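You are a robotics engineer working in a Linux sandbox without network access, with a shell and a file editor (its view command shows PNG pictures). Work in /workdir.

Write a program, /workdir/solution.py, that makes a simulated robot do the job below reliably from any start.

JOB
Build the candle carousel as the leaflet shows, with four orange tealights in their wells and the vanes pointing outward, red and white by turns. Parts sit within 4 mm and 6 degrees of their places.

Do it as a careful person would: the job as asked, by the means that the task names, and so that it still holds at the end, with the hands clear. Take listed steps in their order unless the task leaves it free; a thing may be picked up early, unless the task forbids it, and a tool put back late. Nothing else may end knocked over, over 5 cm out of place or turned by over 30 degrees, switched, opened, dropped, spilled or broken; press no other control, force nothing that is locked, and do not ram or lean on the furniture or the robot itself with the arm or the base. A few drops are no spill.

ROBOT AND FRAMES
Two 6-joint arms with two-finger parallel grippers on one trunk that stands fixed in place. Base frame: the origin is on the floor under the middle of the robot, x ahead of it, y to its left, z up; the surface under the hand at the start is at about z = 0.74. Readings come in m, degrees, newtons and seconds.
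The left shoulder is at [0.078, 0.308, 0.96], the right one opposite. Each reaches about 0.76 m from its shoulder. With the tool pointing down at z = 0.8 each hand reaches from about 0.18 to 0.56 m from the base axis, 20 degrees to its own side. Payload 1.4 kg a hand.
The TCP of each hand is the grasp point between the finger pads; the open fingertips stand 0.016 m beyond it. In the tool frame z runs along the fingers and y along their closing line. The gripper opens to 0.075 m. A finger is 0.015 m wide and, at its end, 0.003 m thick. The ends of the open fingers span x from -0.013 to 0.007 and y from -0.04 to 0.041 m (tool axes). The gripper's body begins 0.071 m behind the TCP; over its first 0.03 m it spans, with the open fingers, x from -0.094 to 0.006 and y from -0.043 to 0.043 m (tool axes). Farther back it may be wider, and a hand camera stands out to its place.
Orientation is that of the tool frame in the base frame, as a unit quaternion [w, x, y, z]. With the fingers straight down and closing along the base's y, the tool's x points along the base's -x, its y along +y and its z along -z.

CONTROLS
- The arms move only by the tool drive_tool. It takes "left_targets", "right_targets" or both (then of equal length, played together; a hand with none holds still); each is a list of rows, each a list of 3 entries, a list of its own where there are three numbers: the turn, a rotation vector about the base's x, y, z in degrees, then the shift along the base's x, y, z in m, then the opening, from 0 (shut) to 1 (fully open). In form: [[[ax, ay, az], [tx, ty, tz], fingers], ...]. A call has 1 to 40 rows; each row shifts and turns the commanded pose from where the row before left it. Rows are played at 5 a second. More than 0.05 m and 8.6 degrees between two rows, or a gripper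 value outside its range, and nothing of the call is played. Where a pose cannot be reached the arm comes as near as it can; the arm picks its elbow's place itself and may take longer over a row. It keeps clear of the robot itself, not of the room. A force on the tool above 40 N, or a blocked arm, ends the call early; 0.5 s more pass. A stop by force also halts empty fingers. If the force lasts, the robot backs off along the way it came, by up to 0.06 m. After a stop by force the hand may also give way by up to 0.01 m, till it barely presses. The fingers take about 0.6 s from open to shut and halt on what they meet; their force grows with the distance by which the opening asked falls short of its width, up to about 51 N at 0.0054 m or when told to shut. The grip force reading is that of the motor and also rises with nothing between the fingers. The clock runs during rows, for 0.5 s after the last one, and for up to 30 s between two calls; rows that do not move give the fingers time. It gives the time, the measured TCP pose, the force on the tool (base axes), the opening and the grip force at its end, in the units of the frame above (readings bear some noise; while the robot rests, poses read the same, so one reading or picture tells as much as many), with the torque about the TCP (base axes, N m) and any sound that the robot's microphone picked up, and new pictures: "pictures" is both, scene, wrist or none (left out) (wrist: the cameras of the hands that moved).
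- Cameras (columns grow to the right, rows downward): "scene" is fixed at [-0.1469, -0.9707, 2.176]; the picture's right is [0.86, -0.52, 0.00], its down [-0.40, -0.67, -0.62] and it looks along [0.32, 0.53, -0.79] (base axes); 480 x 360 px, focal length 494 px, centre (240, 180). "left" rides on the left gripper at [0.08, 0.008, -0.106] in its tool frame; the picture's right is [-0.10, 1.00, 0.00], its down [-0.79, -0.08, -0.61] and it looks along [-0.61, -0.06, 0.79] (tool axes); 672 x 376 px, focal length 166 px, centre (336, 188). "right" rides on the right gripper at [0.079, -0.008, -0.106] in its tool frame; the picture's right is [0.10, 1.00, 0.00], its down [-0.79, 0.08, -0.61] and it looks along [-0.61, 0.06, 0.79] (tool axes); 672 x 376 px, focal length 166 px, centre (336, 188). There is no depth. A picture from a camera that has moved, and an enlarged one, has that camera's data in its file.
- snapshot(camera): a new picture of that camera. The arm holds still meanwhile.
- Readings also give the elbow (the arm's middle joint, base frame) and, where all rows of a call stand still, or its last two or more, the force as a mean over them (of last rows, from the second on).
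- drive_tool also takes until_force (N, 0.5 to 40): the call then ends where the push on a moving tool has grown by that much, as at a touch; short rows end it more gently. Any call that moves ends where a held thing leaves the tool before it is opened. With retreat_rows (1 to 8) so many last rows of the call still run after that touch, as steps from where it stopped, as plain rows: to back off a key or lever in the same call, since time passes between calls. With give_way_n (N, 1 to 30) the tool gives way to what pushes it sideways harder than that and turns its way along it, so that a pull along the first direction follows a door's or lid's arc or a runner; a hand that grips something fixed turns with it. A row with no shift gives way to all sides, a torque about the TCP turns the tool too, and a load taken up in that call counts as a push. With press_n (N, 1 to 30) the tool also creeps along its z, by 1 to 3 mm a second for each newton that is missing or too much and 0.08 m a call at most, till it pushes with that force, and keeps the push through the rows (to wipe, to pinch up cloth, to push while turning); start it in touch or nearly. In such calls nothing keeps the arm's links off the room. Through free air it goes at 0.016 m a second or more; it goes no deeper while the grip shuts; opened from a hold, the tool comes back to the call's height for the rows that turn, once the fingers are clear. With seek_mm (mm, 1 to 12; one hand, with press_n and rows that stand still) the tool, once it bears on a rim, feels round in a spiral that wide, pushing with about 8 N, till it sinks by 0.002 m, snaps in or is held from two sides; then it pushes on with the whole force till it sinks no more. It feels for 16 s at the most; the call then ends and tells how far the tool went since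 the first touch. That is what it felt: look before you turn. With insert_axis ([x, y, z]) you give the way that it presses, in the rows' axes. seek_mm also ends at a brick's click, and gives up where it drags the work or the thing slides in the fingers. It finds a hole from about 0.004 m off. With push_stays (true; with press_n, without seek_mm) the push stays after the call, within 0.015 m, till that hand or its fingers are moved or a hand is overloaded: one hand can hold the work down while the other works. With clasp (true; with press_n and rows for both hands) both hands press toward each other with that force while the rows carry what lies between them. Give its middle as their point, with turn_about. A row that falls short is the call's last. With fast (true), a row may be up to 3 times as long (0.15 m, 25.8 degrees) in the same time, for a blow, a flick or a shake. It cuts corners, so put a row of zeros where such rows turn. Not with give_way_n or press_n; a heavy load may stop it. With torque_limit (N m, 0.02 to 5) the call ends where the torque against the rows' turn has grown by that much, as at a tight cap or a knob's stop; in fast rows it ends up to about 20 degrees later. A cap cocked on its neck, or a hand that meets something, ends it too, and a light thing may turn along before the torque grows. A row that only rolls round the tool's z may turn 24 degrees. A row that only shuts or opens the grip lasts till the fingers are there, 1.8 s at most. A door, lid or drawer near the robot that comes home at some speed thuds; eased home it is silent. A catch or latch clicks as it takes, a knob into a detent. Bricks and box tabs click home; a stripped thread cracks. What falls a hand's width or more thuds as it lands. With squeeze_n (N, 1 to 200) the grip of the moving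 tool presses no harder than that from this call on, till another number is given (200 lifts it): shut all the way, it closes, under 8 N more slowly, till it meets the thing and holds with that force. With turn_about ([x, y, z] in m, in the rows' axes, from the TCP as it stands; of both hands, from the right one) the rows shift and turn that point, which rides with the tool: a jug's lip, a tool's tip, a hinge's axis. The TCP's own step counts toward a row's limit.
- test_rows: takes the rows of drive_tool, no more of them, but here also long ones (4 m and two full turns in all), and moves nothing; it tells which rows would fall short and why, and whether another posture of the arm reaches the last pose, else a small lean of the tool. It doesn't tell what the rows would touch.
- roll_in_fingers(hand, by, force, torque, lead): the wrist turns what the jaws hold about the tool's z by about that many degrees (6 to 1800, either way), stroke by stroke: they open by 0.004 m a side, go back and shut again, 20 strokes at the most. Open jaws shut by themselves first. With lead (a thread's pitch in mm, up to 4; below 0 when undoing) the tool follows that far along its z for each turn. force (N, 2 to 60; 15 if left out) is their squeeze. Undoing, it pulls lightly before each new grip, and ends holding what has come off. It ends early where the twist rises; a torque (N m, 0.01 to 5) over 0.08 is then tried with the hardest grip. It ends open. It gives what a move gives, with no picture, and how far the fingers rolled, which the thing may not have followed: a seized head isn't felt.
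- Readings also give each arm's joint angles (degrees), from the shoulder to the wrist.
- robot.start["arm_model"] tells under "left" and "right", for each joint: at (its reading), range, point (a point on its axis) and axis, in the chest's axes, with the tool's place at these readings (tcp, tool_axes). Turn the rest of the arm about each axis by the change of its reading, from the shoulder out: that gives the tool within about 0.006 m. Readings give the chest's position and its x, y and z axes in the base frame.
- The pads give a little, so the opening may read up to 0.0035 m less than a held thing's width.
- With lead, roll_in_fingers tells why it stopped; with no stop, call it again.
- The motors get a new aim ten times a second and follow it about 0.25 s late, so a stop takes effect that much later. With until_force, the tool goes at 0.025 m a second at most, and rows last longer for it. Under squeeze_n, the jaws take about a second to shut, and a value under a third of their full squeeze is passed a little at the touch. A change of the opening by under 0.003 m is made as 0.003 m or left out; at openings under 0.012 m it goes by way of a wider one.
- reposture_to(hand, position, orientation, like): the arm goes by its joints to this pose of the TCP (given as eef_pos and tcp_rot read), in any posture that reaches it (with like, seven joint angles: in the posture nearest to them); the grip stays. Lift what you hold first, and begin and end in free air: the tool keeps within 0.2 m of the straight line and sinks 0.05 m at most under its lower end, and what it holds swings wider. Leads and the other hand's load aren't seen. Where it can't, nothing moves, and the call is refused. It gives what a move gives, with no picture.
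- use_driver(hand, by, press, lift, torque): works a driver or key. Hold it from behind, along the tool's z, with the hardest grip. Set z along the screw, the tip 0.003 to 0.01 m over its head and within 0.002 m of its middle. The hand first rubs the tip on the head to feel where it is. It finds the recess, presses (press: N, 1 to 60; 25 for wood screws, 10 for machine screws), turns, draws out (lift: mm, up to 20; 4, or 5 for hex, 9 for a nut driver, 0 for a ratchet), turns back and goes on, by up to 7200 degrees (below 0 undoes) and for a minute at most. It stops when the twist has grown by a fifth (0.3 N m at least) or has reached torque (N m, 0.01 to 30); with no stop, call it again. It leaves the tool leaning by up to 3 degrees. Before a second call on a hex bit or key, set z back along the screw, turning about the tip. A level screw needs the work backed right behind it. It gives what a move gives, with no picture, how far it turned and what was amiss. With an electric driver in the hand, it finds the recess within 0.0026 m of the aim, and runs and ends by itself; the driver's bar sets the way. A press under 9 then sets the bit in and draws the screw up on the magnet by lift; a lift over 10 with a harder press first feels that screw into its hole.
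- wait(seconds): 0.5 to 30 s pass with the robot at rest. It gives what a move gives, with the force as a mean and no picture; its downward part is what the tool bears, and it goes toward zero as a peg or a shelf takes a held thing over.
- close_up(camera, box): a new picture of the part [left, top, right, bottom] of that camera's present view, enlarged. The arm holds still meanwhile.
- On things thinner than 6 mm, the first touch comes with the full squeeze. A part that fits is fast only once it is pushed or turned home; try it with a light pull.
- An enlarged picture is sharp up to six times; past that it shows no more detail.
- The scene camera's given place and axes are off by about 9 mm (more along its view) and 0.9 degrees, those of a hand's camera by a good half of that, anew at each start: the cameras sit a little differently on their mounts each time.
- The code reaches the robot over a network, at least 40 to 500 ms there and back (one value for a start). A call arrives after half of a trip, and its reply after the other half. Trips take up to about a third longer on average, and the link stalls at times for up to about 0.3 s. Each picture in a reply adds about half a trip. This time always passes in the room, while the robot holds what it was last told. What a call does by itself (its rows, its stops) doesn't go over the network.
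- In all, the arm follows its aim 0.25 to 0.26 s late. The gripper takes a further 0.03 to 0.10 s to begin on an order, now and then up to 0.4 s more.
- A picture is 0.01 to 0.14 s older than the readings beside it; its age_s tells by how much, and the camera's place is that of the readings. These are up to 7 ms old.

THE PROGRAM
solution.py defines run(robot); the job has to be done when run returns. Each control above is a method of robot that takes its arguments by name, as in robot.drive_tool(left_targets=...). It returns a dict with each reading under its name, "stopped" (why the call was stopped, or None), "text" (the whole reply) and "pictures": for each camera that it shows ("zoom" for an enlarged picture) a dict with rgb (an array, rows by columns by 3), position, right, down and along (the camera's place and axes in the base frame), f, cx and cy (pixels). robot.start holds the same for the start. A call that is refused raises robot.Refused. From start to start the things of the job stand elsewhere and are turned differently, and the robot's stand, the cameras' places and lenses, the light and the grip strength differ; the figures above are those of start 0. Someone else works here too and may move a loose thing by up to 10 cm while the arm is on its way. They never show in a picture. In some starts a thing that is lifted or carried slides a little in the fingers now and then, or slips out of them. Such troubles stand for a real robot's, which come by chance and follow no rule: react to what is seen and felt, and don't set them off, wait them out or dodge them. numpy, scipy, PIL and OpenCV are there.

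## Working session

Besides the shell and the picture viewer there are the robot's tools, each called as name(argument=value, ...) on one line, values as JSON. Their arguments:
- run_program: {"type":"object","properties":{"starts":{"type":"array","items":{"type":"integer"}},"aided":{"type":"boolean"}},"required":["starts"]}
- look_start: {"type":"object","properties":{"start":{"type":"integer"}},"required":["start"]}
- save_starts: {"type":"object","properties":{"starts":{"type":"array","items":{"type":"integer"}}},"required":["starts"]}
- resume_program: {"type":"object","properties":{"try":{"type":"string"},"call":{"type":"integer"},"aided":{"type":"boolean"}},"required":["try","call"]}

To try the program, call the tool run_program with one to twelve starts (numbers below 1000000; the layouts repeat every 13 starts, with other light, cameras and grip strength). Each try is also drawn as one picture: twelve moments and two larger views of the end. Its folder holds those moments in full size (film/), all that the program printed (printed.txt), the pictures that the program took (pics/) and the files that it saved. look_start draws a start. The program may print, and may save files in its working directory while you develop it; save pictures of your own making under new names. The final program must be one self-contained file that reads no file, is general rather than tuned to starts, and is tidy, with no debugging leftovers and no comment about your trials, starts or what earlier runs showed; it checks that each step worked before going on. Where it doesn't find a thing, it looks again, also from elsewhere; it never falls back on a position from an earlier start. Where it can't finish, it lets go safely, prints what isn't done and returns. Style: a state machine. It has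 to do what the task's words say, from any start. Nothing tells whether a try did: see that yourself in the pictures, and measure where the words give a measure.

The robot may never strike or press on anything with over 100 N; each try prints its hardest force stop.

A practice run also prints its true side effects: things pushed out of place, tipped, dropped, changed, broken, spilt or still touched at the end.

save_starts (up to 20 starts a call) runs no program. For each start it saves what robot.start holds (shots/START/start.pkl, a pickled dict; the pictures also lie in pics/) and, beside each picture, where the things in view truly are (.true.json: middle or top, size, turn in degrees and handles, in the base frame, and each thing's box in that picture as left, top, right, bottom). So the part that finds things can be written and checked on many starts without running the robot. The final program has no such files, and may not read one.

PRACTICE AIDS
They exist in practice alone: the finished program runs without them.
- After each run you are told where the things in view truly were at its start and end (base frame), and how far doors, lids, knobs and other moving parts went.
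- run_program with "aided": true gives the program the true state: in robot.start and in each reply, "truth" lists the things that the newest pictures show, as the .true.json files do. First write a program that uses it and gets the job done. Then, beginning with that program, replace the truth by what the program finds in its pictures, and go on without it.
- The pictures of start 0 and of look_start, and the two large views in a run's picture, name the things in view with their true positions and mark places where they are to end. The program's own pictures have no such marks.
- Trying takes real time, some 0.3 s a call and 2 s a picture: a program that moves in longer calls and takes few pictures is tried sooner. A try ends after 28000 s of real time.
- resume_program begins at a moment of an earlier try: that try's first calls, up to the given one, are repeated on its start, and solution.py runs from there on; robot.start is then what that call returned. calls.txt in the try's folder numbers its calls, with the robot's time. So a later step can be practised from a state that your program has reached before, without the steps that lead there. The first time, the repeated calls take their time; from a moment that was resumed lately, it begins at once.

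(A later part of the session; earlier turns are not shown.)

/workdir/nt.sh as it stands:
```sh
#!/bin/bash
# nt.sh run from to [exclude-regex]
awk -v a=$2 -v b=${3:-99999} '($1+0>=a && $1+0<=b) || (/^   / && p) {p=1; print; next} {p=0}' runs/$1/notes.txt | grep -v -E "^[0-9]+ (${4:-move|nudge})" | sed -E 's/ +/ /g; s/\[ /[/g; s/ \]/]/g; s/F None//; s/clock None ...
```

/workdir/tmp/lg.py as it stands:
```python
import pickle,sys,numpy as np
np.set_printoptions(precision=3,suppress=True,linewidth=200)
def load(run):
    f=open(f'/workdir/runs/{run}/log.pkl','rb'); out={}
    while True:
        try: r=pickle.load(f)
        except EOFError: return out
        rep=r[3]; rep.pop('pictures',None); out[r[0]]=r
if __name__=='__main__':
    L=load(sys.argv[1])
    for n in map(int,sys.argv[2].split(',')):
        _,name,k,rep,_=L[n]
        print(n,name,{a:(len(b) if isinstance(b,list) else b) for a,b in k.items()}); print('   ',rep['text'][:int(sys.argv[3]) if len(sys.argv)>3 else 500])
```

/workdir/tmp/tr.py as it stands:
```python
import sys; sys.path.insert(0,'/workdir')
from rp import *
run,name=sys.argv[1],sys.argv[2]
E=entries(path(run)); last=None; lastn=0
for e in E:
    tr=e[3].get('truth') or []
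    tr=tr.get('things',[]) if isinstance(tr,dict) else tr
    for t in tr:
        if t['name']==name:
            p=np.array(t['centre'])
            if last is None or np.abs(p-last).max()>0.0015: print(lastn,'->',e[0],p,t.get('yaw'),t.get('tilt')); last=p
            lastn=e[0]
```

run_program(starts=[16,17,24,25,15,21,13,23], aided=true)

```text
start 16: the program ran to its end; ended at 1734 s after 889 calls; force stops 0; side effects: none; picture: runs/027_start16/film.png
truly, at the start (base frame, m): carousel base middle [0.541, 0.082, 0.753], turned -92.0 degrees; spindle middle [0.606, 0.465, 0.826], turned -94.0 degrees; wooden tree middle [0.51, 0.298, 0.787], turned 170.0 degrees; vane hub middle [0.391, 0.317, 0.764], turned 51.0 degrees; finial middle [0.601, 0.396, 0.786], turned -94.0 degrees; orange tealight middle [0.436, 0.522, 0.753], turned -52.0 degrees; orange tealight middle [0.366, 0.454, 0.753], turned -93.0 degrees; orange tealight middle [0.497, 0.47, 0.756], turned -12.0 degrees; orange tealight middle [0.548, 0.405, 0.756], turned 50.0 degrees; red vane middle [0.378, -0.052, 0.756], turned -22.0 degrees; white vane middle [0.506, -0.086, 0.756], turned -8.0 degrees; red vane middle [0.509, -0.193, 0.765], turned -89.0 degrees; white vane middle [0.429, -0.195, 0.765], turned -89.0 degrees; red vane middle [0.587, -0.08, 0.765], turned -89.0 degrees; white vane middle [0.589, -0.192, 0.765], turned -89.0 degrees; vane board middle [0.504, -0.139, 0.752], turned -89.0 degrees
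truly, at the end (base frame, m): carousel base middle [0.541, 0.082, 0.753], turned -92.0 degrees; spindle middle [0.542, 0.082, 0.821], turned -123.0 degrees; wooden tree middle [0.541, 0.082, 0.804], turned 159.0 degrees; vane hub middle [0.543, 0.083, 0.894], turned 94.0 degrees; finial middle [0.601, 0.396, 0.786], turned -93.0 degrees; orange tealight middle [0.592, 0.129, 0.767], turned -129.0 degrees; orange tealight middle [0.588, 0.03, 0.767], turned 125.0 degrees; orange tealight middle [0.488, 0.034, 0.767], turned -64.0 degrees; orange tealight middle [0.492, 0.134, 0.767], turned 11.0 degrees; red vane middle [0.595, 0.117, 0.907], turned 34.0 degrees; white vane middle [0.599, 0.055, 0.907], turned -27.0 degrees; red vane middle [0.548, 0.021, 0.909], turned -87.0 degrees; white vane middle [0.54, 0.144, 0.911], turned 94.0 degrees; red vane middle [0.589, -0.08, 0.765], turned -89.0 degrees; white vane middle [0.493, 0.049, 0.912], turned -147.0 degrees; spindle board middle [0.507, 0.394, 0.755], turned -94.0 degrees
SETBACK 662 no way is found to take or push the red vane
SETBACK 766 no way is found to take or push the red vane
SETBACK 774 no way is found to take or push the red vane
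SETBACK 786 no way is found to take or push the red vane
SETBACK 792 no way is found to take or push the red vane
SETBACK 801 no way is found to take or push the red vane
SETBACK 811 no way is found to take or push the red vane
SETBACK 817 no way is found to take or push the red vane
SETBACK 825 no way is found to take or push the red vane
SETBACK 837 no way is found to take or push the red vane
SETBACK 843 no way is found to take or push the red vane
SETBACK 852 no way is found to take or push the red vane
SETBACK 862 no way is found to take or push the red vane
SETBACK 868 no way is found to take or push the red vane
SETBACK 876 no way is found to take or push the red vane
SETBACK 888 no way is found to take or push the red vane
Not in place: red vane, finial (no way is found to take or push the red vane).

start 17: the program ran to its end; ended at 2273 s after 1047 calls; force stops 0; side effects: none; picture: runs/027_start17/film.png
truly, at the start (base frame, m): carousel base middle [0.475, 0.121, 0.753], turned 96.0 degrees; spindle middle [0.555, 0.483, 0.826], turned -90.0 degrees; wooden tree middle [0.335, 0.206, 0.758], turned -11.0 degrees; vane hub middle [0.606, 0.328, 0.761], turned -158.0 degrees; finial middle [0.554, 0.413, 0.786], turned -90.0 degrees; orange tealight middle [0.37, 0.508, 0.756], turned 99.0 degrees; orange tealight middle [0.321, 0.426, 0.754], turned -23.0 degrees; orange tealight middle [0.487, 0.482, 0.756], turned -13.0 degrees; orange tealight middle [0.41, 0.401, 0.756], turned -120.0 degrees; red vane middle [0.365, 0.002, 0.753], turned -8.0 degrees; white vane middle [0.464, -0.087, 0.765], turned -90.0 degrees; red vane middle [0.464, -0.199, 0.765], turned -90.0 degrees; white vane middle [0.38, -0.237, 0.752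], turned -85.0 degrees; red vane middle [0.612, -0.084, 0.749], turned -109.0 degrees; white vane middle [0.544, -0.199, 0.765], turned -90.0 degrees; spindle board middle [0.46, 0.405, 0.755], turned -90.0 degrees
truly, at the end (base frame, m): carousel base middle [0.475, 0.121, 0.753], turned 96.0 degrees; spindle middle [0.475, 0.122, 0.821], turned -113.0 degrees; wooden tree middle [0.475, 0.121, 0.804], turned 54.0 degrees; vane hub middle [0.476, 0.122, 0.894], turned -40.0 degrees; finial middle [0.477, 0.121, 0.924], turned -127.0 degrees; orange tealight middle [0.518, 0.176, 0.767], turned 51.0 degrees; orange tealight middle [0.529, 0.077, 0.767], turned -171.0 degrees; orange tealight middle [0.419, 0.165, 0.767], turned -43.0 degrees; orange tealight middle [0.43, 0.066, 0.767], turned -172.0 degrees; red vane middle [0.43, 0.161, 0.911], turned 140.0 degrees; white vane middle [0.523, 0.082, 0.909], turned -40.0 degrees; red vane middle [0.534, 0.143, 0.909], turned 20.0 degrees; white vane middle [0.487, 0.182, 0.91], turned 80.0 degrees; red vane middle [0.466, 0.061, 0.91], turned -100.0 degrees; white vane middle [0.419, 0.101, 0.911], turned -160.0 degrees; spindle board middle [0.46, 0.404, 0.755], turned -90.0 degrees
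SETBACK 177 the tealight is not where it was
SETBACK 459 the red vane sticks in its rack
SETBACK 778 the white vane sticks in its rack
SETBACK 780 the right arm finds no place to look from
SETBACK 933 the white vane is not where it was
The carousel is built.

start 24: the program ran to its end; ended at 1660 s after 933 calls; force stops 0; side effects: none; picture: runs/027_start24/film.png
truly, at the start (base frame, m): carousel base middle [0.511, 0.042, 0.753], turned -4.0 degrees; spindle middle [0.639, 0.372, 0.826], turned -87.0 degrees; wooden tree middle [0.645, 0.219, 0.787], turned -67.0 degrees; vane hub middle [0.531, 0.189, 0.764], turned -127.0 degrees; finial middle [0.641, 0.302, 0.786], turned -87.0 degrees; orange tealight middle [0.436, 0.378, 0.756], turned -26.0 degrees; orange tealight middle [0.443, 0.24, 0.756], turned -32.0 degrees; orange tealight middle [0.568, 0.393, 0.756], turned 149.0 degrees; orange tealight middle [0.547, 0.298, 0.756], turned 133.0 degrees; red vane middle [0.391, -0.118, 0.752], turned 77.0 degrees; white vane middle [0.514, -0.187, 0.765], turned -90.0 degrees; red vane middle [0.514, -0.299, 0.765], turned -90.0 degrees; white vane middle [0.413, -0.259, 0.762], turned -67.0 degrees; red vane middle [0.656, -0.173, 0.752], turned -32.0 degrees; white vane middle [0.594, -0.299, 0.765], turned -90.0 degrees; vane board middle [0.51, -0.245, 0.752], turned -90.0 degrees
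truly, at the end (base frame, m): carousel base middle [0.511, 0.042, 0.753], turned -4.0 degrees; spindle middle [0.512, 0.042, 0.821], turned -126.0 degrees; wooden tree middle [0.511, 0.042, 0.804], turned -90.0 degrees; vane hub middle [0.513, 0.042, 0.894], turned -165.0 degrees; finial middle [0.513, 0.042, 0.924], turned -124.0 degrees; orange tealight middle [0.557, -0.012, 0.767], turned -75.0 degrees; orange tealight middle [0.564, 0.088, 0.767], turned -50.0 degrees; orange tealight middle [0.464, 0.096, 0.767], turned 119.0 degrees; orange tealight middle [0.458, -0.003, 0.767], turned 96.0 degrees; red vane middle [0.529, 0.102, 0.91], turned 75.0 degrees; white vane middle [0.47, 0.086, 0.911], turned 135.0 degrees; red vane middle [0.556, -0.001, 0.909], turned -46.0 degrees; white vane middle [0.572, 0.058, 0.909], turned 15.0 degrees; red vane middle [0.453, 0.027, 0.911], turned -166.0 degrees; white vane middle [0.496, -0.017, 0.91], turned -106.0 degrees; vane board middle [0.511, -0.245, 0.752], turned -90.0 degrees
The carousel is built.

start 25: the program ran to its end; ended at 1245 s after 775 calls; force stops 0; side effects: none; picture: runs/027_start25/film.png
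truly, at the start (base frame, m): carousel base middle [0.472, -0.098, 0.753], turned 95.0 degrees; spindle middle [0.613, 0.285, 0.826], turned -87.0 degrees; wooden tree middle [0.643, 0.13, 0.787], turned -149.0 degrees; vane hub middle [0.428, 0.102, 0.764], turned -121.0 degrees; finial middle [0.615, 0.215, 0.786], turned -87.0 degrees; orange tealight middle [0.44, 0.259, 0.756], turned -21.0 degrees; orange tealight middle [0.405, 0.188, 0.756], turned 73.0 degrees; orange tealight middle [0.564, 0.291, 0.756], turned -154.0 degrees; orange tealight middle [0.508, 0.204, 0.756], turned 5.0 degrees; red vane middle [0.404, -0.243, 0.756], turned -96.0 degrees; white vane middle [0.514, -0.287, 0.765], turned -90.0 degrees; red vane middle [0.514, -0.399, 0.765], turned -90.0 degrees; white vane middle [0.448, -0.43, 0.754], turned -108.0 degrees; red vane middle [0.64, -0.246, 0.752], turned 76.0 degrees; white vane middle [0.594, -0.399, 0.765], turned -90.0 degrees; vane board middle [0.51, -0.345, 0.752], turned -90.0 degrees
truly, at the end (base frame, m): carousel base middle [0.472, -0.098, 0.753], turned 95.0 degrees; spindle middle [0.472, -0.098, 0.821], turned -130.0 degrees; wooden tree middle [0.472, -0.098, 0.804], turned 179.0 degrees; vane hub middle [0.472, -0.098, 0.894], turned -148.0 degrees; finial middle [0.472, -0.098, 0.924], turned -129.0 degrees; orange tealight middle [0.426, -0.152, 0.767], turned -76.0 degrees; orange tealight middle [0.525, -0.144, 0.767], turned 22.0 degrees; orange tealight middle [0.418, -0.053, 0.767], turned 161.0 degrees; orange tealight middle [0.517, -0.044, 0.767], turned -20.0 degrees; red vane middle [0.42, -0.13, 0.91], turned -148.0 degrees; white vane middle [0.417, -0.069, 0.91], turned 152.0 degrees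; red vane middle [0.526, -0.126, 0.91], turned -28.0 degrees; white vane middle [0.474, -0.159, 0.91], turned -88.0 degrees; red vane middle [0.469, -0.036, 0.91], turned 92.0 degrees; white vane middle [0.524, -0.065, 0.91], turned 32.0 degrees; vane board middle [0.51, -0.345, 0.752], turned -90.0 degrees
SETBACK 298 the fingers missed the tree
The carousel is built.

start 15: the program ran to its end; ended at 1976 s after 1149 calls; force stops 0; side effects: none; picture: runs/027_start15/film.png
truly, at the start (base frame, m): carousel base middle [0.464, 0.003, 0.753], turned 104.0 degrees; spindle middle [0.554, 0.387, 0.826], turned -89.0 degrees; wooden tree middle [0.38, 0.208, 0.787], turned -10.0 degrees; vane hub middle [0.606, 0.223, 0.761], turned -103.0 degrees; finial middle [0.554, 0.317, 0.786], turned -89.0 degrees; orange tealight middle [0.341, 0.359, 0.756], turned 18.0 degrees; orange tealight middle [0.335, 0.285, 0.756], turned -49.0 degrees; orange tealight middle [0.478, 0.383, 0.756], turned 145.0 degrees; orange tealight middle [0.426, 0.322, 0.756], turned -86.0 degrees; red vane middle [0.34, -0.179, 0.755], turned 135.0 degrees; white vane middle [0.446, -0.18, 0.765], turned -89.0 degrees; red vane middle [0.454, -0.328, 0.753], turned -114.0 degrees; white vane middle [0.356, -0.27, 0.76], turned -14.0 degrees; red vane middle [0.602, -0.169, 0.747], turned -98.0 degrees; white vane middle [0.528, -0.291, 0.765], turned -89.0 degrees; vane board middle [0.443, -0.238, 0.752], turned -89.0 degrees
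truly, at the end (base frame, m): carousel base middle [0.464, 0.003, 0.753], turned 104.0 degrees; spindle middle [0.464, 0.002, 0.821], turned -127.0 degrees; wooden tree middle [0.464, 0.003, 0.804], turned -35.0 degrees; vane hub middle [0.464, 0.001, 0.894], turned -40.0 degrees; finial middle [0.465, 0.0, 0.924], turned -129.0 degrees; orange tealight middle [0.426, -0.056, 0.767], turned -38.0 degrees; orange tealight middle [0.523, -0.033, 0.767], turned -128.0 degrees; orange tealight middle [0.403, 0.041, 0.767], turned 91.0 degrees; orange tealight middle [0.5, 0.063, 0.767], turned -114.0 degrees; red vane middle [0.512, -0.038, 0.908], turned -40.0 degrees; white vane middle [0.454, -0.06, 0.908], turned -100.0 degrees; red vane middle [0.475, 0.061, 0.912], turned 80.0 degrees; white vane middle [0.417, 0.04, 0.912], turned 140.0 degrees; red vane middle [0.407, -0.021, 0.91], turned -160.0 degrees; white vane middle [0.522, 0.022, 0.91], turned 20.0 degrees; vane board middle [0.443, -0.238, 0.752], turned -89.0 degrees
SETBACK 205 the tealight cannot be lined up with its place
SETBACK 794 the white vane cannot be lined up with its place
The carousel is built.

start 21: the program ran to its end; ended at 1560 s after 944 calls; force stops 0; side effects: none; picture: runs/027_start21/film.png
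truly, at the start (base frame, m): carousel base middle [0.454, 0.103, 0.753], turned -68.0 degrees; spindle middle [0.555, 0.433, 0.826], turned -90.0 degrees; wooden tree middle [0.641, 0.27, 0.773], turned -177.0 degrees; vane hub middle [0.456, 0.289, 0.764], turned -90.0 degrees; finial middle [0.554, 0.363, 0.786], turned -90.0 degrees; orange tealight middle [0.321, 0.447, 0.754], turned -44.0 degrees; orange tealight middle [0.378, 0.298, 0.756], turned 74.0 degrees; orange tealight middle [0.447, 0.437, 0.756], turned -136.0 degrees; orange tealight middle [0.485, 0.358, 0.756], turned 24.0 degrees; red vane middle [0.341, -0.098, 0.752], turned -77.0 degrees; white vane middle [0.457, -0.122, 0.765], turned -87.0 degrees; red vane middle [0.462, -0.234, 0.765], turned -87.0 degrees; white vane middle [0.383, -0.238, 0.765], turned -87.0 degrees; red vane middle [0.626, -0.119, 0.749], turned -83.0 degrees; white vane middle [0.542, -0.23, 0.765], turned -87.0 degrees; spindle board middle [0.46, 0.355, 0.755], turned -90.0 degrees
truly, at the end (base frame, m): carousel base middle [0.454, 0.103, 0.753], turned -68.0 degrees; spindle middle [0.455, 0.104, 0.821], turned -114.0 degrees; wooden tree middle [0.454, 0.104, 0.804], turned 141.0 degrees; vane hub middle [0.456, 0.104, 0.894], turned -36.0 degrees; finial middle [0.456, 0.105, 0.924], turned -121.0 degrees; orange tealight middle [0.519, 0.076, 0.767], turned 166.0 degrees; orange tealight middle [0.426, 0.039, 0.767], turned 30.0 degrees; orange tealight middle [0.482, 0.168, 0.767], turned -175.0 degrees; orange tealight middle [0.388, 0.132, 0.767], turned -12.0 degrees; red vane middle [0.512, 0.13, 0.909], turned 24.0 degrees; white vane middle [0.506, 0.069, 0.909], turned -36.0 degrees; red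 vane middle [0.45, 0.044, 0.911], turned -96.0 degrees; white vane middle [0.462, 0.166, 0.909], turned 84.0 degrees; red vane middle [0.406, 0.141, 0.911], turned 144.0 degrees; white vane middle [0.4, 0.079, 0.911], turned -156.0 degrees; spindle board middle [0.46, 0.355, 0.755], turned -90.0 degrees
SETBACK 330 the tree is not where it was
The carousel is built.

start 13: the program ran to its end; ended at 1554 s after 947 calls; force stops 0; side effects: none; picture: runs/027_start13/film.png
truly, at the start (base frame, m): carousel base middle [0.471, -0.081, 0.753], turned -163.0 degrees; spindle middle [0.581, 0.295, 0.826], turned -88.0 degrees; wooden tree middle [0.393, 0.147, 0.787], turned 177.0 degrees; vane hub middle [0.504, 0.146, 0.764], turned 6.0 degrees; finial middle [0.583, 0.225, 0.786], turned -88.0 degrees; orange tealight middle [0.347, 0.252, 0.753], turned 85.0 degrees; orange tealight middle [0.413, 0.207, 0.756], turned 8.0 degrees; orange tealight middle [0.472, 0.322, 0.756], turned -46.0 degrees; orange tealight middle [0.535, 0.232, 0.756], turned -134.0 degrees; red vane middle [0.364, -0.262, 0.756], turned 18.0 degrees; white vane middle [0.467, -0.268, 0.765], turned -92.0 degrees; red vane middle [0.464, -0.38, 0.765], turned -92.0 degrees; white vane middle [0.309, -0.376, 0.751], turned 139.0 degrees; red vane middle [0.556, -0.3, 0.752], turned 175.0 degrees; white vane middle [0.544, -0.383, 0.765], turned -92.0 degrees; vane board middle [0.461, -0.326, 0.752], turned -92.0 degrees
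truly, at the end (base frame, m): carousel base middle [0.471, -0.081, 0.753], turned -163.0 degrees; spindle middle [0.471, -0.08, 0.821], turned -146.0 degrees; wooden tree middle [0.471, -0.08, 0.804], turned 142.0 degrees; vane hub middle [0.472, -0.079, 0.894], turned 109.0 degrees; finial middle [0.472, -0.078, 0.924], turned -126.0 degrees; orange tealight middle [0.533, -0.113, 0.767], turned 1.0 degrees; orange tealight middle [0.438, -0.143, 0.767], turned -33.0 degrees; orange tealight middle [0.503, -0.018, 0.767], turned -92.0 degrees; orange tealight middle [0.408, -0.047, 0.767], turned -176.0 degrees; red vane middle [0.431, -0.125, 0.911], turned -131.0 degrees; white vane middle [0.492, -0.137, 0.911], turned -71.0 degrees; red vane middle [0.452, -0.021, 0.909], turned 109.0 degrees; white vane middle [0.512, -0.033, 0.909], turned 49.0 degrees; red vane middle [0.532, -0.09, 0.91], turned -11.0 degrees; white vane middle [0.411, -0.067, 0.91], turned 169.0 degrees; vane board middle [0.462, -0.326, 0.752], turned -92.0 degrees
SETBACK 286 the spindle is not where it was
SETBACK 801 no grip is found for the red vane
The carousel is built.

start 23: the program ran to its end; ended at 2815 s after 1248 calls; force stops 0; side effects: none; picture: runs/027_start23/film.png
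truly, at the start (base frame, m): carousel base middle [0.433, 0.073, 0.753], turned 34.0 degrees; spindle middle [0.537, 0.411, 0.826], turned -88.0 degrees; wooden tree middle [0.232, 0.202, 0.758], turned 55.0 degrees; vane hub middle [0.399, 0.254, 0.764], turned 15.0 degrees; finial middle [0.538, 0.342, 0.786], turned -88.0 degrees; orange tealight middle [0.299, 0.369, 0.753], turned -5.0 degrees; orange tealight middle [0.364, 0.348, 0.756], turned 139.0 degrees; orange tealight middle [0.431, 0.419, 0.756], turned 114.0 degrees; orange tealight middle [0.475, 0.349, 0.756], turned -163.0 degrees; red vane middle [0.254, -0.128, 0.746], turned -148.0 degrees; white vane middle [0.411, -0.168, 0.765], turned -92.0 degrees; red vane middle [0.407, -0.28, 0.765], turned -92.0 degrees; white vane middle [0.294, -0.33, 0.75], turned -15.0 degrees; red vane middle [0.545, -0.119, 0.747], turned 102.0 degrees; white vane middle [0.487, -0.283, 0.765], turned -92.0 degrees; vane board middle [0.405, -0.226, 0.752], turned -92.0 degrees
truly, at the end (base frame, m): carousel base middle [0.433, 0.073, 0.753], turned 34.0 degrees; spindle middle [0.433, 0.074, 0.821], turned -136.0 degrees; wooden tree middle [0.433, 0.073, 0.804], turned 0.0 degrees; vane hub middle [0.433, 0.074, 0.894], turned -102.0 degrees; finial middle [0.434, 0.074, 0.924], turned -127.0 degrees; orange tealight middle [0.502, 0.06, 0.767], turned -149.0 degrees; orange tealight middle [0.419, 0.005, 0.767], turned 90.0 degrees; orange tealight middle [0.445, 0.143, 0.767], turned 73.0 degrees; orange tealight middle [0.363, 0.087, 0.767], turned 151.0 degrees; red vane middle [0.479, 0.033, 0.91], turned -42.0 degrees; white vane middle [0.388, 0.115, 0.91], turned 138.0 degrees; red vane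 middle [0.375, 0.055, 0.91], turned -162.0 degrees; white vane middle [0.42, 0.014, 0.91], turned -102.0 degrees; red vane middle [0.446, 0.134, 0.91], turned 78.0 degrees; white vane middle [0.492, 0.093, 0.91], turned 18.0 degrees; vane board middle [0.409, -0.233, 0.752], turned -90.0 degrees
SETBACK 238 the right arm finds no place to look from
SETBACK 342 the fingers missed the tree
SETBACK 356 the right arm fell short
SETBACK 373 the right arm fell short
SETBACK 391 the fingers missed the tree
SETBACK 406 the fingers missed the tree
SETBACK 425 the right arm fell short
SETBACK 445 the fingers missed the tree
SETBACK 463 the fingers missed the tree
SETBACK 479 the right arm fell short
SETBACK 1001 the red vane sticks in its rack
SETBACK 1141 the red vane cannot be lined up with its place
The carousel is built.
```

```bash
cd /workdir && grep -h -E "measure .* board" runs/027_*/notes.txt | grep -c ok; for s in 17 23; do grep -B7 "sticks in its rack" runs/027_start$s/notes.txt | grep -E "grasp|width|board|sticks" | sed -E 's/ +/ /g' | cut -c1-190; ./py tmp/tr.py 027_start$s "vane board" | tail -n +2| head -5; done; for s in 13 15 16 21 24 25; do echo $s $(grep -A4 -E "^[0-9]+ width" runs/027_start$s/notes.txt | grep -E "measure .* board" | awk '{print substr($3,1,1) $6 $8 "/" $10}'); done
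```

```text
106
452 width 7.0 8.0
454 measure left vane board NO sup 0.50 shown 4.00 sur -1.0 r 0.14 [-0.68 -0.81 1.47 0.11 0.09 -0.06]
456 measure right vane board NO sup 0.34 shown 4.64 sur -1.0 r 0.37 [-0.55 2.22 1.38 0.4 0.16 -0.12]
459 setback the red vane sticks in its rack
771 width 7.0 8.0
773 measure right vane board NO sup 0.16 shown 4.42 sur -1.0 r 0.18 [-0.95 0.36 0.48 0.03 0.23 -0.01]
775 measure left vane board NO sup 0.48 shown 6.58 sur -1.0 r 0.30 [ 3.79 -1.81 2.26 -0.29 -0.67 -0.29]
778 setback the white vane sticks in its rack
452 -> 453 [ 0.448 -0.133  0.759] -90.0 3
456 -> 457 [ 0.456 -0.143  0.752] -90.0 0
619 -> 620 [ 0.458 -0.143  0.752] -90.0 0
771 -> 772 [ 0.46  -0.151  0.765] -90.0 5
775 -> 776 [ 0.459 -0.149  0.752] -90.0 0
994 width 7.4 8.0
996 measure right vane board NO sup 0.45 shown 5.31 sur -1.0 r 0.21 [-0.05 -1.51 -1.38 -0.11 -0.08 0.17]
998 measure left vane board NO sup 0.54 shown 6.13 sur -1.0 r 0.29 [ 1.94 -3.35 2.77 -0.56 0.14 0.54]
1001 setback the red vane sticks in its rack
664 -> 665 [ 0.407 -0.226  0.752] -92.0 0
814 -> 815 [ 0.409 -0.233  0.752] -90.0 0
13 lok0.99/2.38 rok0.98/4.00 rok0.97/4.15 rok1.00/2.09 lok1.00/2.69
15 lok0.99/2.95 rok0.98/3.20 rok1.00/5.17 lok1.00/2.73
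16 lok0.99/2.27 lok0.97/3.29 rok0.81/4.82 rok0.84/5.15
21 lok1.00/2.69 lok0.97/3.20 rok0.98/3.89 rok0.98/5.66 rok0.98/5.44 lok0.99/2.87
24 lok1.00/2.24 rok0.97/3.84 rok0.94/2.66 rok0.99/4.97 lok1.00/2.78
25 lok0.98/2.33 rok0.99/3.95 rok0.98/2.33 rok1.00/4.31 lok1.00/2.64
```

```bash
cd /workdir && W=200 ./nt.sh 027_start23 326 392 "nudge|steer|move|measure|find" | grep -v -E "state (LOC|CHO|PLAN|REC)" | head -40; ./py tmp/lg.py 027_start23 356 600; W=200 ./nt.sh 027_start25 288 298 "steer|move|find|state" | tail -9
```

```text
327 state CHECK spindle clock 582.0 real 746 cpu 26
329 seated spindle [0.88 1.42] [0.33 -0.22 0.78 -0.59 -1.3 -0.] true[431. 74. 821.] d[3.2 -6.55 0.77] yaw -131.0 tilt 1
332 inspect tree 0 0.92
334 inspect tree 0.92 0.92
334 settle 1.2
334 things 
 tree [236.56 199.27 759.13] z[-0.77 0.57 -0.28] yaw 68 true[232. 202. 758.] d[4.56 -2.73 1.13] yaw 55.0 tilt 106
334 plan tree 1 7.08 0
334 state PICK tree  real 781 cpu 42
340 grasp left tree err(tool) [0.04 0.43 -0.41 -0.07 0.15 -0.12] q [34.08 18.91 136.39 23.63 93.51 -1.42] G [6.29 -7.5 15.89] [-0.62 0.74 0.26]
341 width 45.8 50.0
342 setback the fingers missed the tree
347 inspect tree 0 0.9
349 inspect tree 0.94 0.93
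349 settle 1.0
349 things 
 tree [235.98 200.03 759.35] z[-0.78 0.56 -0.28] yaw 68 true[232. 202. 758.] d[3.98 -1.97 1.35] yaw 56.0 tilt 106
349 plan tree 1 7.32 0
349 state PICK tree  real 888 cpu 84
356 setback the right arm fell short
364 inspect tree 0 0.91
366 inspect tree 0.94 0.93
366 settle 1.0
366 things 
 tree [237.04 200.59 759.25] z[-0.78 0.56 -0.27] yaw 69 true[232. 202. 758.] d[5.04 -1.41 1.25] yaw 56.0 tilt 106
366 plan tree 1 9.2 0
366 state PICK tree  real 1017 cpu 132
373 setback the right arm fell short
380 inspect tree 0 0.93
382 inspect tree 0.89 0.91
382 settle 0.7
382 things 
 tree [237.18 200.64 759.31] z[-0.77 0.57 -0.28] yaw 68 true[233. 202. 758.] d[4.18 -1.36 1.31] yaw 55.0 tilt 106
382 plan tree 1 10.28 0
382 state PICK tree  real 1141 cpu 180
389 grasp left tree err(tool) [0.35 -0.59 0.46 0.09 0.03 -0.06] q [32.97 19.08 135.94 24.24 92.28 -2.84] G [6.29 -7.5 15.89] [-0.62 0.74 0.26]
390 width 46.0 50.0
391 setback the fingers missed the tree
356 drive_tool {'right_targets': 9}
    clock: 714.2
left_eef_pos: [0.2644, 0.3606, 1.0274]
left_tcp_rot: [0.067, -0.118, 0.991, 0.018]
left_wrist_force: [0.3, -0.7, 0.5]
left_wrist_torque: [0.05, 0.05, 0.02]
left_gripper_width: 0.0637
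left_gripper_force: 0.1
left_joint angles: [-15.4, -9.5, 0.0, 101.6, 80.0, 90.9, -1.9]
left_elbow: [0.0369, 0.2939, 1.2201]
right_eef_pos: [0.2505, 0.2001, 0.7828]
right_tcp_rot: [-0.117, 0.935, -0.242, -0.23]
right_wrist_force: [2.1, -0.6, 3.3]
right_wrist_torque: [-0.12, 0.03, 0.09]
right_gripper_width: 0.0642
right_gripper_force: 0.1
right_joint angles: [64.7, 62.8, 0.0, 54.6, 53.4, 61.4, -83.9]
ri
289 settle -0.7
289 things 
 tree [651.64 117.71 787.35] z[0. -0. 1.] yaw 0 true[643. 130. 787.] d[8.64 -12.29 0.35] yaw -149.0 tilt 0
290 plan tree 0 -0.12 0
293 measure left tree ok sup 0.96 shown 1.16 sur 1.1 r 0.17 [-0.31 -0.68 0.26 -0.18 -0.23 -2.11]
295 measure left tree ok sup 0.95 shown 1.12 sur 0.4 r 0.15 [0.25 0.29 0.02 0.04 -0.12 0.08]
296 grasp left tree err(tool) [0.29 0.01 0.14 -0. 0.03 0.09] q [16.15 59.2 78.15 -6.71 85.46 -3.35] G [-7.5 2.73 24.04] [0.72 -0.26 -0.64]
297 width 45.6 50.0
298 setback the fingers missed the tree
```

```bash
cd /workdir && ls && wc -l src/*.py && cat build.py && ls runs | tail -20
```

```text
build.py
dev.py
exp
nt.sh
pics
py
rp.py
runs
shots
solution.py
src
start0
tmp
tools_montage.py
   186 src/a_geom.py
   156 src/b_shapes.py
   241 src/c_sight.py
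    94 src/d_grips.py
   151 src/d_parts.py
   118 src/e_belief.py
   266 src/f_arm.py
   225 src/g_scene.py
   477 src/h_plan.py
   400 src/i_skills.py
   311 src/j_job.py
  2625 total
import sys,glob,re
src=''.join(open(f).read() for f in sorted(glob.glob('/workdir/src/*.py')))
mode=sys.argv[1] if len(sys.argv)>1 else 'dev'
if mode=='final':
    src=''.join(l for l in src.splitlines(True) if not l.lstrip().startswith('note('))
else:
    src+=open('/workdir/exp/devtail.py').read()
    if mode=='resume': src+=f'RESUME=({sys.argv[2]!r},{int(sys.argv[3])},{(sys.argv[4] if len(sys.argv)>4 and sys.argv[4]!="-" else None)!r})\n'
    for extra in sys.argv[2:]:
        if extra.endswith('.py'): src+=open(extra).read()
compile(src,'solution.py','exec'); open('/workdir/solution.py','w').write(src); print(mode,len(src.splitlines()),'lines')
024_start10
024_start4
024_start7
024_start8
025_start0
026_start1
026_start11
026_start12
026_start3
026_start5
026_start6
026_start9
027_start13
027_start15
027_start16
027_start17
027_start21
027_start23
027_start24
027_start25
```

```bash
cd /workdir && cat src/j_job.py
```

```text
# ---------------------------------------------------------------- the job, as a state machine

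def seats_of(scene):
    """All places, in the leaflet's order of steps."""
    base, spindle, hub = (scene.of_kind(kind)[0] for kind in (BASE, SPINDLE, HUB))
    return [[Seat(TEALIGHT, base, well, 0, 6.2, 0.6, 3) for well in WELLS],
            [Seat(SPINDLE, base, (0, 0, 0), 0, 20, 1.0, 0.5)],
            [Seat(TREE, spindle, (0, 0, 150), 0, 130, 1.3, 1.5)],
            [Seat(HUB, spindle, (0, 0, 150), -30, 17, 1.0, 0.5)],
            [Seat(VANES[k % 2], hub, SOCKET_RADIUS * heading(a), -13.5, 13.5, 0.7, turn=a) for k, a in enumerate(SOCKETS)],
            [Seat(FINIAL, hub, (0, 0, 0), -10, 10, 0.9)]]


class Job(Hands):
    """Each state is a method that gives the next state, or None at the end."""

    MOST_SETBACKS, MOST_IN_A_ROW = 60, 14
    ROUNDS = [(depth, limit) for limit in (1.8, 3.3, 4.5, 6.5, 7.5, 9, 12, 99) for depth in range(3) if limit > 1.5 + 2 * depth]

    def __init__(self, robot):
        super().__init__(robot)
        self.steps, self.hub = seats_of(self.scene), self.scene.of_kind(HUB)[0]
        self.uncalibrated = list(self.scene.arms)
        self.arm = self.part = self.seats = self.seat = self.spin = self.turn = self.trouble = None
        self.shunned, self.last_seen = {thing: [] for thing in self.scene.things}, {}
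        self.setbacks = self.in_a_row = self.with_this_grip = self.reviews = 0

    def run(self, state):
        while state:
            note('state', self, state)
            try:
                state = state()
            except (Setback, self.robot.Refused) as trouble:
                note('setback', trouble)
                self.trouble, self.setbacks, self.in_a_row = trouble, self.setbacks + 1, self.in_a_row + 1
                hopeless = self.setbacks > self.MOST_SETBACKS or self.in_a_row > self.MOST_IN_A_ROW
                state = self.finish if hopeless else self.recover

    def open_seats(self, kind=None):
        """The empty places of the first step that isn't done."""
        for step in self.steps:
            if not all(seat.part for seat in step):
                return [seat for seat in step if not seat.part and kind in (None, seat.kind)]
        return []

    def spots(self, thing):
        """Squares of the table in which to look for a thing, the likeliest first: middle, half size, off the boards too."""
        base = self.scene.base.middle
        if thing.kind is LEAFLET:
            yield from [(base + (0.2, 0, 0), 0.18, False)] * 2
            return
        if thing in self.last_seen:
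            yield from [(self.last_seen[thing], half, True) for half in (0.13, 0.07, 0.17)]
        for x, y, half in [(0, 0, 0.17)] + [(x, y, 0.11) for x in (-0.11, 0.11) for y in (-0.08, 0.08)] + [(0, 0, 0.17)]:
            yield self.scene.beside_base(thing.kind) + (x, y, 0), half, self.scene.surveyed
        if thing.kind not in FLAT:
            side = np.sign(self.scene.beside_base(thing.kind)[1] - base[1])
            for y, x in itertools.product((0, 0.22, 0.44, -0.22, -0.44), (0.35, 0.57)):
                yield np.array([x, base[1] + y * side, TABLE]), 0.12, True

    def search(self, thing):
        ways = {}
        for point, half, anywhere in self.spots(thing):
            if not thing.known:
                with contextlib.suppress(Setback):
                    ways.setdefault(half, []).append(self.search_spot(point, half, ways.get(half, [])[-1:], anywhere))

    def lose(self, thing):
        thing.attach(None)
        thing.known, self.last_seen[thing] = False, np.array([*thing.middle[:2], TABLE])

    def get_bearings(self):
        """Finds the base, and learns on it how each arm and its camera truly stand."""
        scene, arm = self.scene, self.uncalibrated[0]
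        for each in sorted(scene.arms, key=lambda a: -a.sign * a.T[1, 3]):
            self.park(each)
        lookout = (0.33, (0.25, 0.15, 0.33)[self.in_a_row % 3] * arm.sign, 1.06)
        self.travel(arm, arm.solve(pose(frame(-EZ, -EX) @ rot(-EY * 15 * RAD), lookout))[0])
        arm.cast = arm.view(self.robot.snapshot(camera=arm.side)['pictures'][arm.side]).table_cast(WORK_AREA[130:300, 80:170])
        view = arm.look([(x, y * arm.sign, TABLE) for x in (0.33, 0.62) for y in (-0.2, 0.3)], 0)
        if scene.base.known:
            scene.sight_base(arm, view)
        else:
            scene.scan(arm, view, [BASE])
        if not scene.base.known:
            raise Setback('the base is not found')
        self.calibrate(arm)
        self.uncalibrated.pop(0)
        return self.get_bearings if self.uncalibrated else self.survey

    def survey(self):
        scene = self.scene
        for thing in sorted(scene.things, key=lambda t: t.kind is LEAFLET):
            self.search(thing)
        note('missing', [t.kind.name for t in scene.things if not t.known])
        note('things', scene)
        scene.surveyed = True
        return self.choose

    def best_plan(self, parts, rounds):
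        """The part, the seat and the turn of the hub of the first plan that is good enough, or None.
        Each round gives a number of hand-overs and a limit to the cost. The wells are filled from the far side,
        as the hand leans over the near ones."""
        shoulder = self.nearer_arm(parts[0].middle).shoulder
        seats = sorted(self.open_seats(), key=lambda seat: -np.linalg.norm(seat.mouth - shoulder))
        turns = [0] if seats[0].kind not in VANES else [0, 60] if len(seats) == 6 else sorted(range(-150, 181, 30), key=abs)
        planners = {part: Planner(self.scene, part, self.shunned[part]) for part in parts}

        @functools.lru_cache(maxsize=None)
        def cost(depth, turn, seat, part):
            with self.hub.supposed(self.hub.spun(turn * RAD)):
                plan = part.kind is seat.kind and planners[part].toward([seat]).pick(depth)
            return plan[0] - 0.5 * (turn == 0) + RANDOM.uniform(0, 0.7 * self.in_a_row) if plan else np.inf

        for (depth, limit), turn, seat, part in itertools.product(rounds, turns, seats, parts):
            if cost(depth, turn, seat, part) < limit:
                note('plan', part.kind.name, depth, round(cost(depth, turn, seat, part), 2), turn)
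                return part, seat, turn * RAD
        return None

    def choose(self):
        """Settles on the next part: one that needs no hand-over, if there is such a one."""
        scene, seats = self.scene, self.open_seats()
        if not seats:
            return self.review
        needed = [t for t in scene.loose() if t.kind in [seat.kind for seat in seats]]
        for thing in scene.of_kind(*BOARDS) * bool(self.in_a_row) + needed:
            self.search(thing)
        loose = sorted((t for t in needed if t.known), key=lambda t: (len(self.shunned[t]), t.middle[0]))
        if not loose:
            self.in_a_row += 4
            raise Setback(f'the {needed[0].kind.name} is not found')
        plan = not self.in_a_row and len(loose) > 1 and self.best_plan(loose, self.ROUNDS[:2])
        self.part = plan[0] if plan else loose[0]
        return self.locate

    def locate(self):
        """Takes a close look at the part and at what lies round it."""
        part, arm = self.part, self.nearer_arm(self.part.middle)
        self.park(arm.partner)
        if not self.inspect(arm, part):
            self.lose(part)
            raise Setback(f'the {part.kind.name} is not where it was')
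        note('things', self.scene, part)
        known = [t for t in self.scene.loose() if t.known]
        self.look_round(arm, part)
        for thing in known:
            if not thing.known:
                note('gone', thing.kind.name)
                self.lose(thing)
                self.search(thing)
        return self.plan

    def plan(self):
        """Settles on the part's seat, and on how the hub is to stand for it."""
        plan = self.best_plan([self.part], self.ROUNDS)
        if not plan:
            return self.dislodge
        self.seats, self.turn = [plan[1]], plan[2]
        return self.turn_rotor if self.turn else self.pick

    def dislodge(self):
        """Pushes a part that offers no grip to another place."""
        self.shunned[self.part].append(np.eye(4))
        self.push(self.part)
        raise Setback(f'the {self.part.kind.name} had to be pushed')

    def turn_rotor(self):
        """Turns the hub; while it has no vanes, it is enough to count its sockets from another one."""
        hub = self.hub
        goal = hub.spun(self.turn)
        if len(self.open_seats()) == 6:
            hub.local = goal
        for _ in range(4):
            turn = gap(hub.local, goal)[5]
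            if abs(turn) > 18 * RAD:
                self.turn_hub(hub, turn)
        return self.pick

    def pick(self):
        part = self.part
        planner = Planner(self.scene, part, self.shunned[part])
        for self.seats in (self.seats, self.open_seats(part.kind)):
            plan = cheapest(planner.toward(self.seats).pick)
            if plan:
                break
        else:
            raise Setback(f'no grip is found for the {part.kind.name}')
        _, self.arm, grip = plan
        self.shunned[part].append(grip.source.G)
        self.with_this_grip = 0
        self.park(self.arm.partner)
        self.pick_up(self.arm, part, grip)
        return self.carry

    def carry(self):
        """Goes to the seat if the grip will do for that; else passes the part to the other hand."""
        arm, part = self.arm, self.part
        square = arm.grip.askew and abs(part.local[1, 1]) > 0.99
        held = Grip(inv(part.local), min(arm.grip.width, arm.width + 0.003), good=arm.grip.good or square)
        planner = Planner(self.scene, part).toward(self.seats)

        def plan_for(depth):
            if depth:
                return planner.hand_over(arm, held, depth)
            cost, j = planner.fittings(arm, [held], 2.5).best(0)
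            return (cost, None, planner.places[j]) if held.good and cost < np.inf else None

        plan = cheapest(plan_for)
        if not plan and self.seats != self.open_seats(part.kind):
            self.seats = self.open_seats(part.kind)
            return self.carry
        if not plan:
            return self.put_aside
        note('carry', round(plan[0], 2), 'hand over' if plan[1] else 'fit')
        if not plan[1]:
            self.seat, self.spin = plan[2]
            return self.fit
        self.pass_on(arm, *plan[1:])
        self.arm, self.with_this_grip = arm.partner, self.with_this_grip + 0.5
        return self.carry if self.with_this_grip < 4 else self.put_aside

    def put_aside(self):
        """Lays the part down, so as to take it up in a better way."""
        self.lay_down(self.arm)
        raise Setback(f'the {self.part.kind.name} had to be laid down')

    def fit(self):
        self.line_up(self.arm, self.seat, self.spin)
        self.insert(self.arm, self.seat, self.spin)
        self.let_go(self.arm, self.seat.host)
        return self.check

    def check(self):
        part, seat = self.part, self.seat
        seat.part = part.seat = None
        if not self.confirm(seat, part):
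            part.attach(None)
            raise Setback(f'the {part.kind.name} does not sit in its place')
        seat.part, part.seat = part, seat
        self.in_a_row = 0
        return self.review if self.reviews and not self.open_seats() else self.choose

    def review(self):
        """Looks the whole carousel over; what is not clearly in its place gets a closer check."""
        scene, ways = self.scene, []
        self.reviews += 1
        unsure = [seat for step in self.steps for seat in step if seat.kind not in (SPINDLE, HUB)]
        middle = (self.hub.middle + scene.base.middle) / 2
        for arm, elevation in zip(scene.arms * 2, (55, 55, 30, 30)):
            if unsure:
                self.park(arm.partner)
                self.face(arm, middle, 0.25, from_above(elevation, ways, 40), [seat.part.sight() for seat in unsure])
                view = arm.look(np.vstack([seat.part.corners for seat in unsure] + [self.hub.corners]), 0.015)
                ways.append(unit(middle - view.eye))
                scene.sight_base(arm, view)
                self.sight_host(arm, view, self.hub)
                unsure = [s for s in unsure if not (scene.track(arm, view, s.part, doubt(1, 2)) and self.sits(s, s.part))]
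        note('unsure', [s.kind.name for s in unsure])
        if unsure and self.reviews < 4:
            self.seat, self.part = unsure[0], unsure[0].part
            return self.check
        return self.finish

    def recover(self):
        """After a setback: finds out what the hands have, draws them clear, and takes the job up again."""
        scene, part = self.scene, self.part
        for arm in scene.arms:
            arm.relax()
        holder = next((arm for arm in scene.arms if arm.held), None)
        if holder and (not holder.grip.fits(holder.width) or (isinstance(self.trouble, Vanished) and holder.width < 0.003)):
            holder.held = None
            self.lose(part)
            holder.fingers(holder.grip.loose)
        for arm in scene.arms:
            if not arm.held and self.room(arm).slack(arm.q, arm.width) < 0.004:
                with contextlib.suppress(Setback):
                    arm.withdraw()
        if holder and holder.held:
            self.arm, self.with_this_grip = holder, self.with_this_grip + 1
            if self.seat and self.seat.kind is part.kind and self.off_axis(self.seat, part) < 0.02:
                rise = self.seat.depth + HOVER - self.height_over(self.seat, part)
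                holder.glide(shifted(holder.T, np.clip(rise, 0.002, 0.16) * self.seat.T[:3, 2]), 0.006, wholly=False)
            if self.in_a_row % 3 == 2:
                self.sight_carousel(holder.partner)
            return self.carry if self.with_this_grip < 4 else self.put_aside
        if self.uncalibrated or not scene.surveyed:
            return self.get_bearings if self.uncalibrated else self.survey
        eye = scene.arms[self.in_a_row % 2]
        if self.in_a_row % 3 == 2:
            self.park(eye.partner)
            self.sight_carousel(eye)
        elif self.in_a_row % 3 == 1 and any(vane.seat for vane in scene.of_kind(*VANES)):
            self.sight_rotor(eye, self.hub)
        return self.check if part and part.parent and not part.seat else self.choose

    def finish(self):
        """Lays down what is still held, takes the hands away, and tells what isn't done."""
        for arm in sorted(self.scene.arms, key=lambda arm: not arm.held):
            for step in [self.lay_down] * bool(arm.held) + [self.park]:
                with contextlib.suppress(Setback, self.robot.Refused):
                    step(arm)
        missing = [seat.kind.name for step in self.steps for seat in step if not seat.part]
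        print(f'Not in place: {", ".join(missing)} ({self.trouble}).' if missing else 'The carousel is built.')


def run(robot):
    job = Job(robot)
    job.run(job.get_bearings)
```

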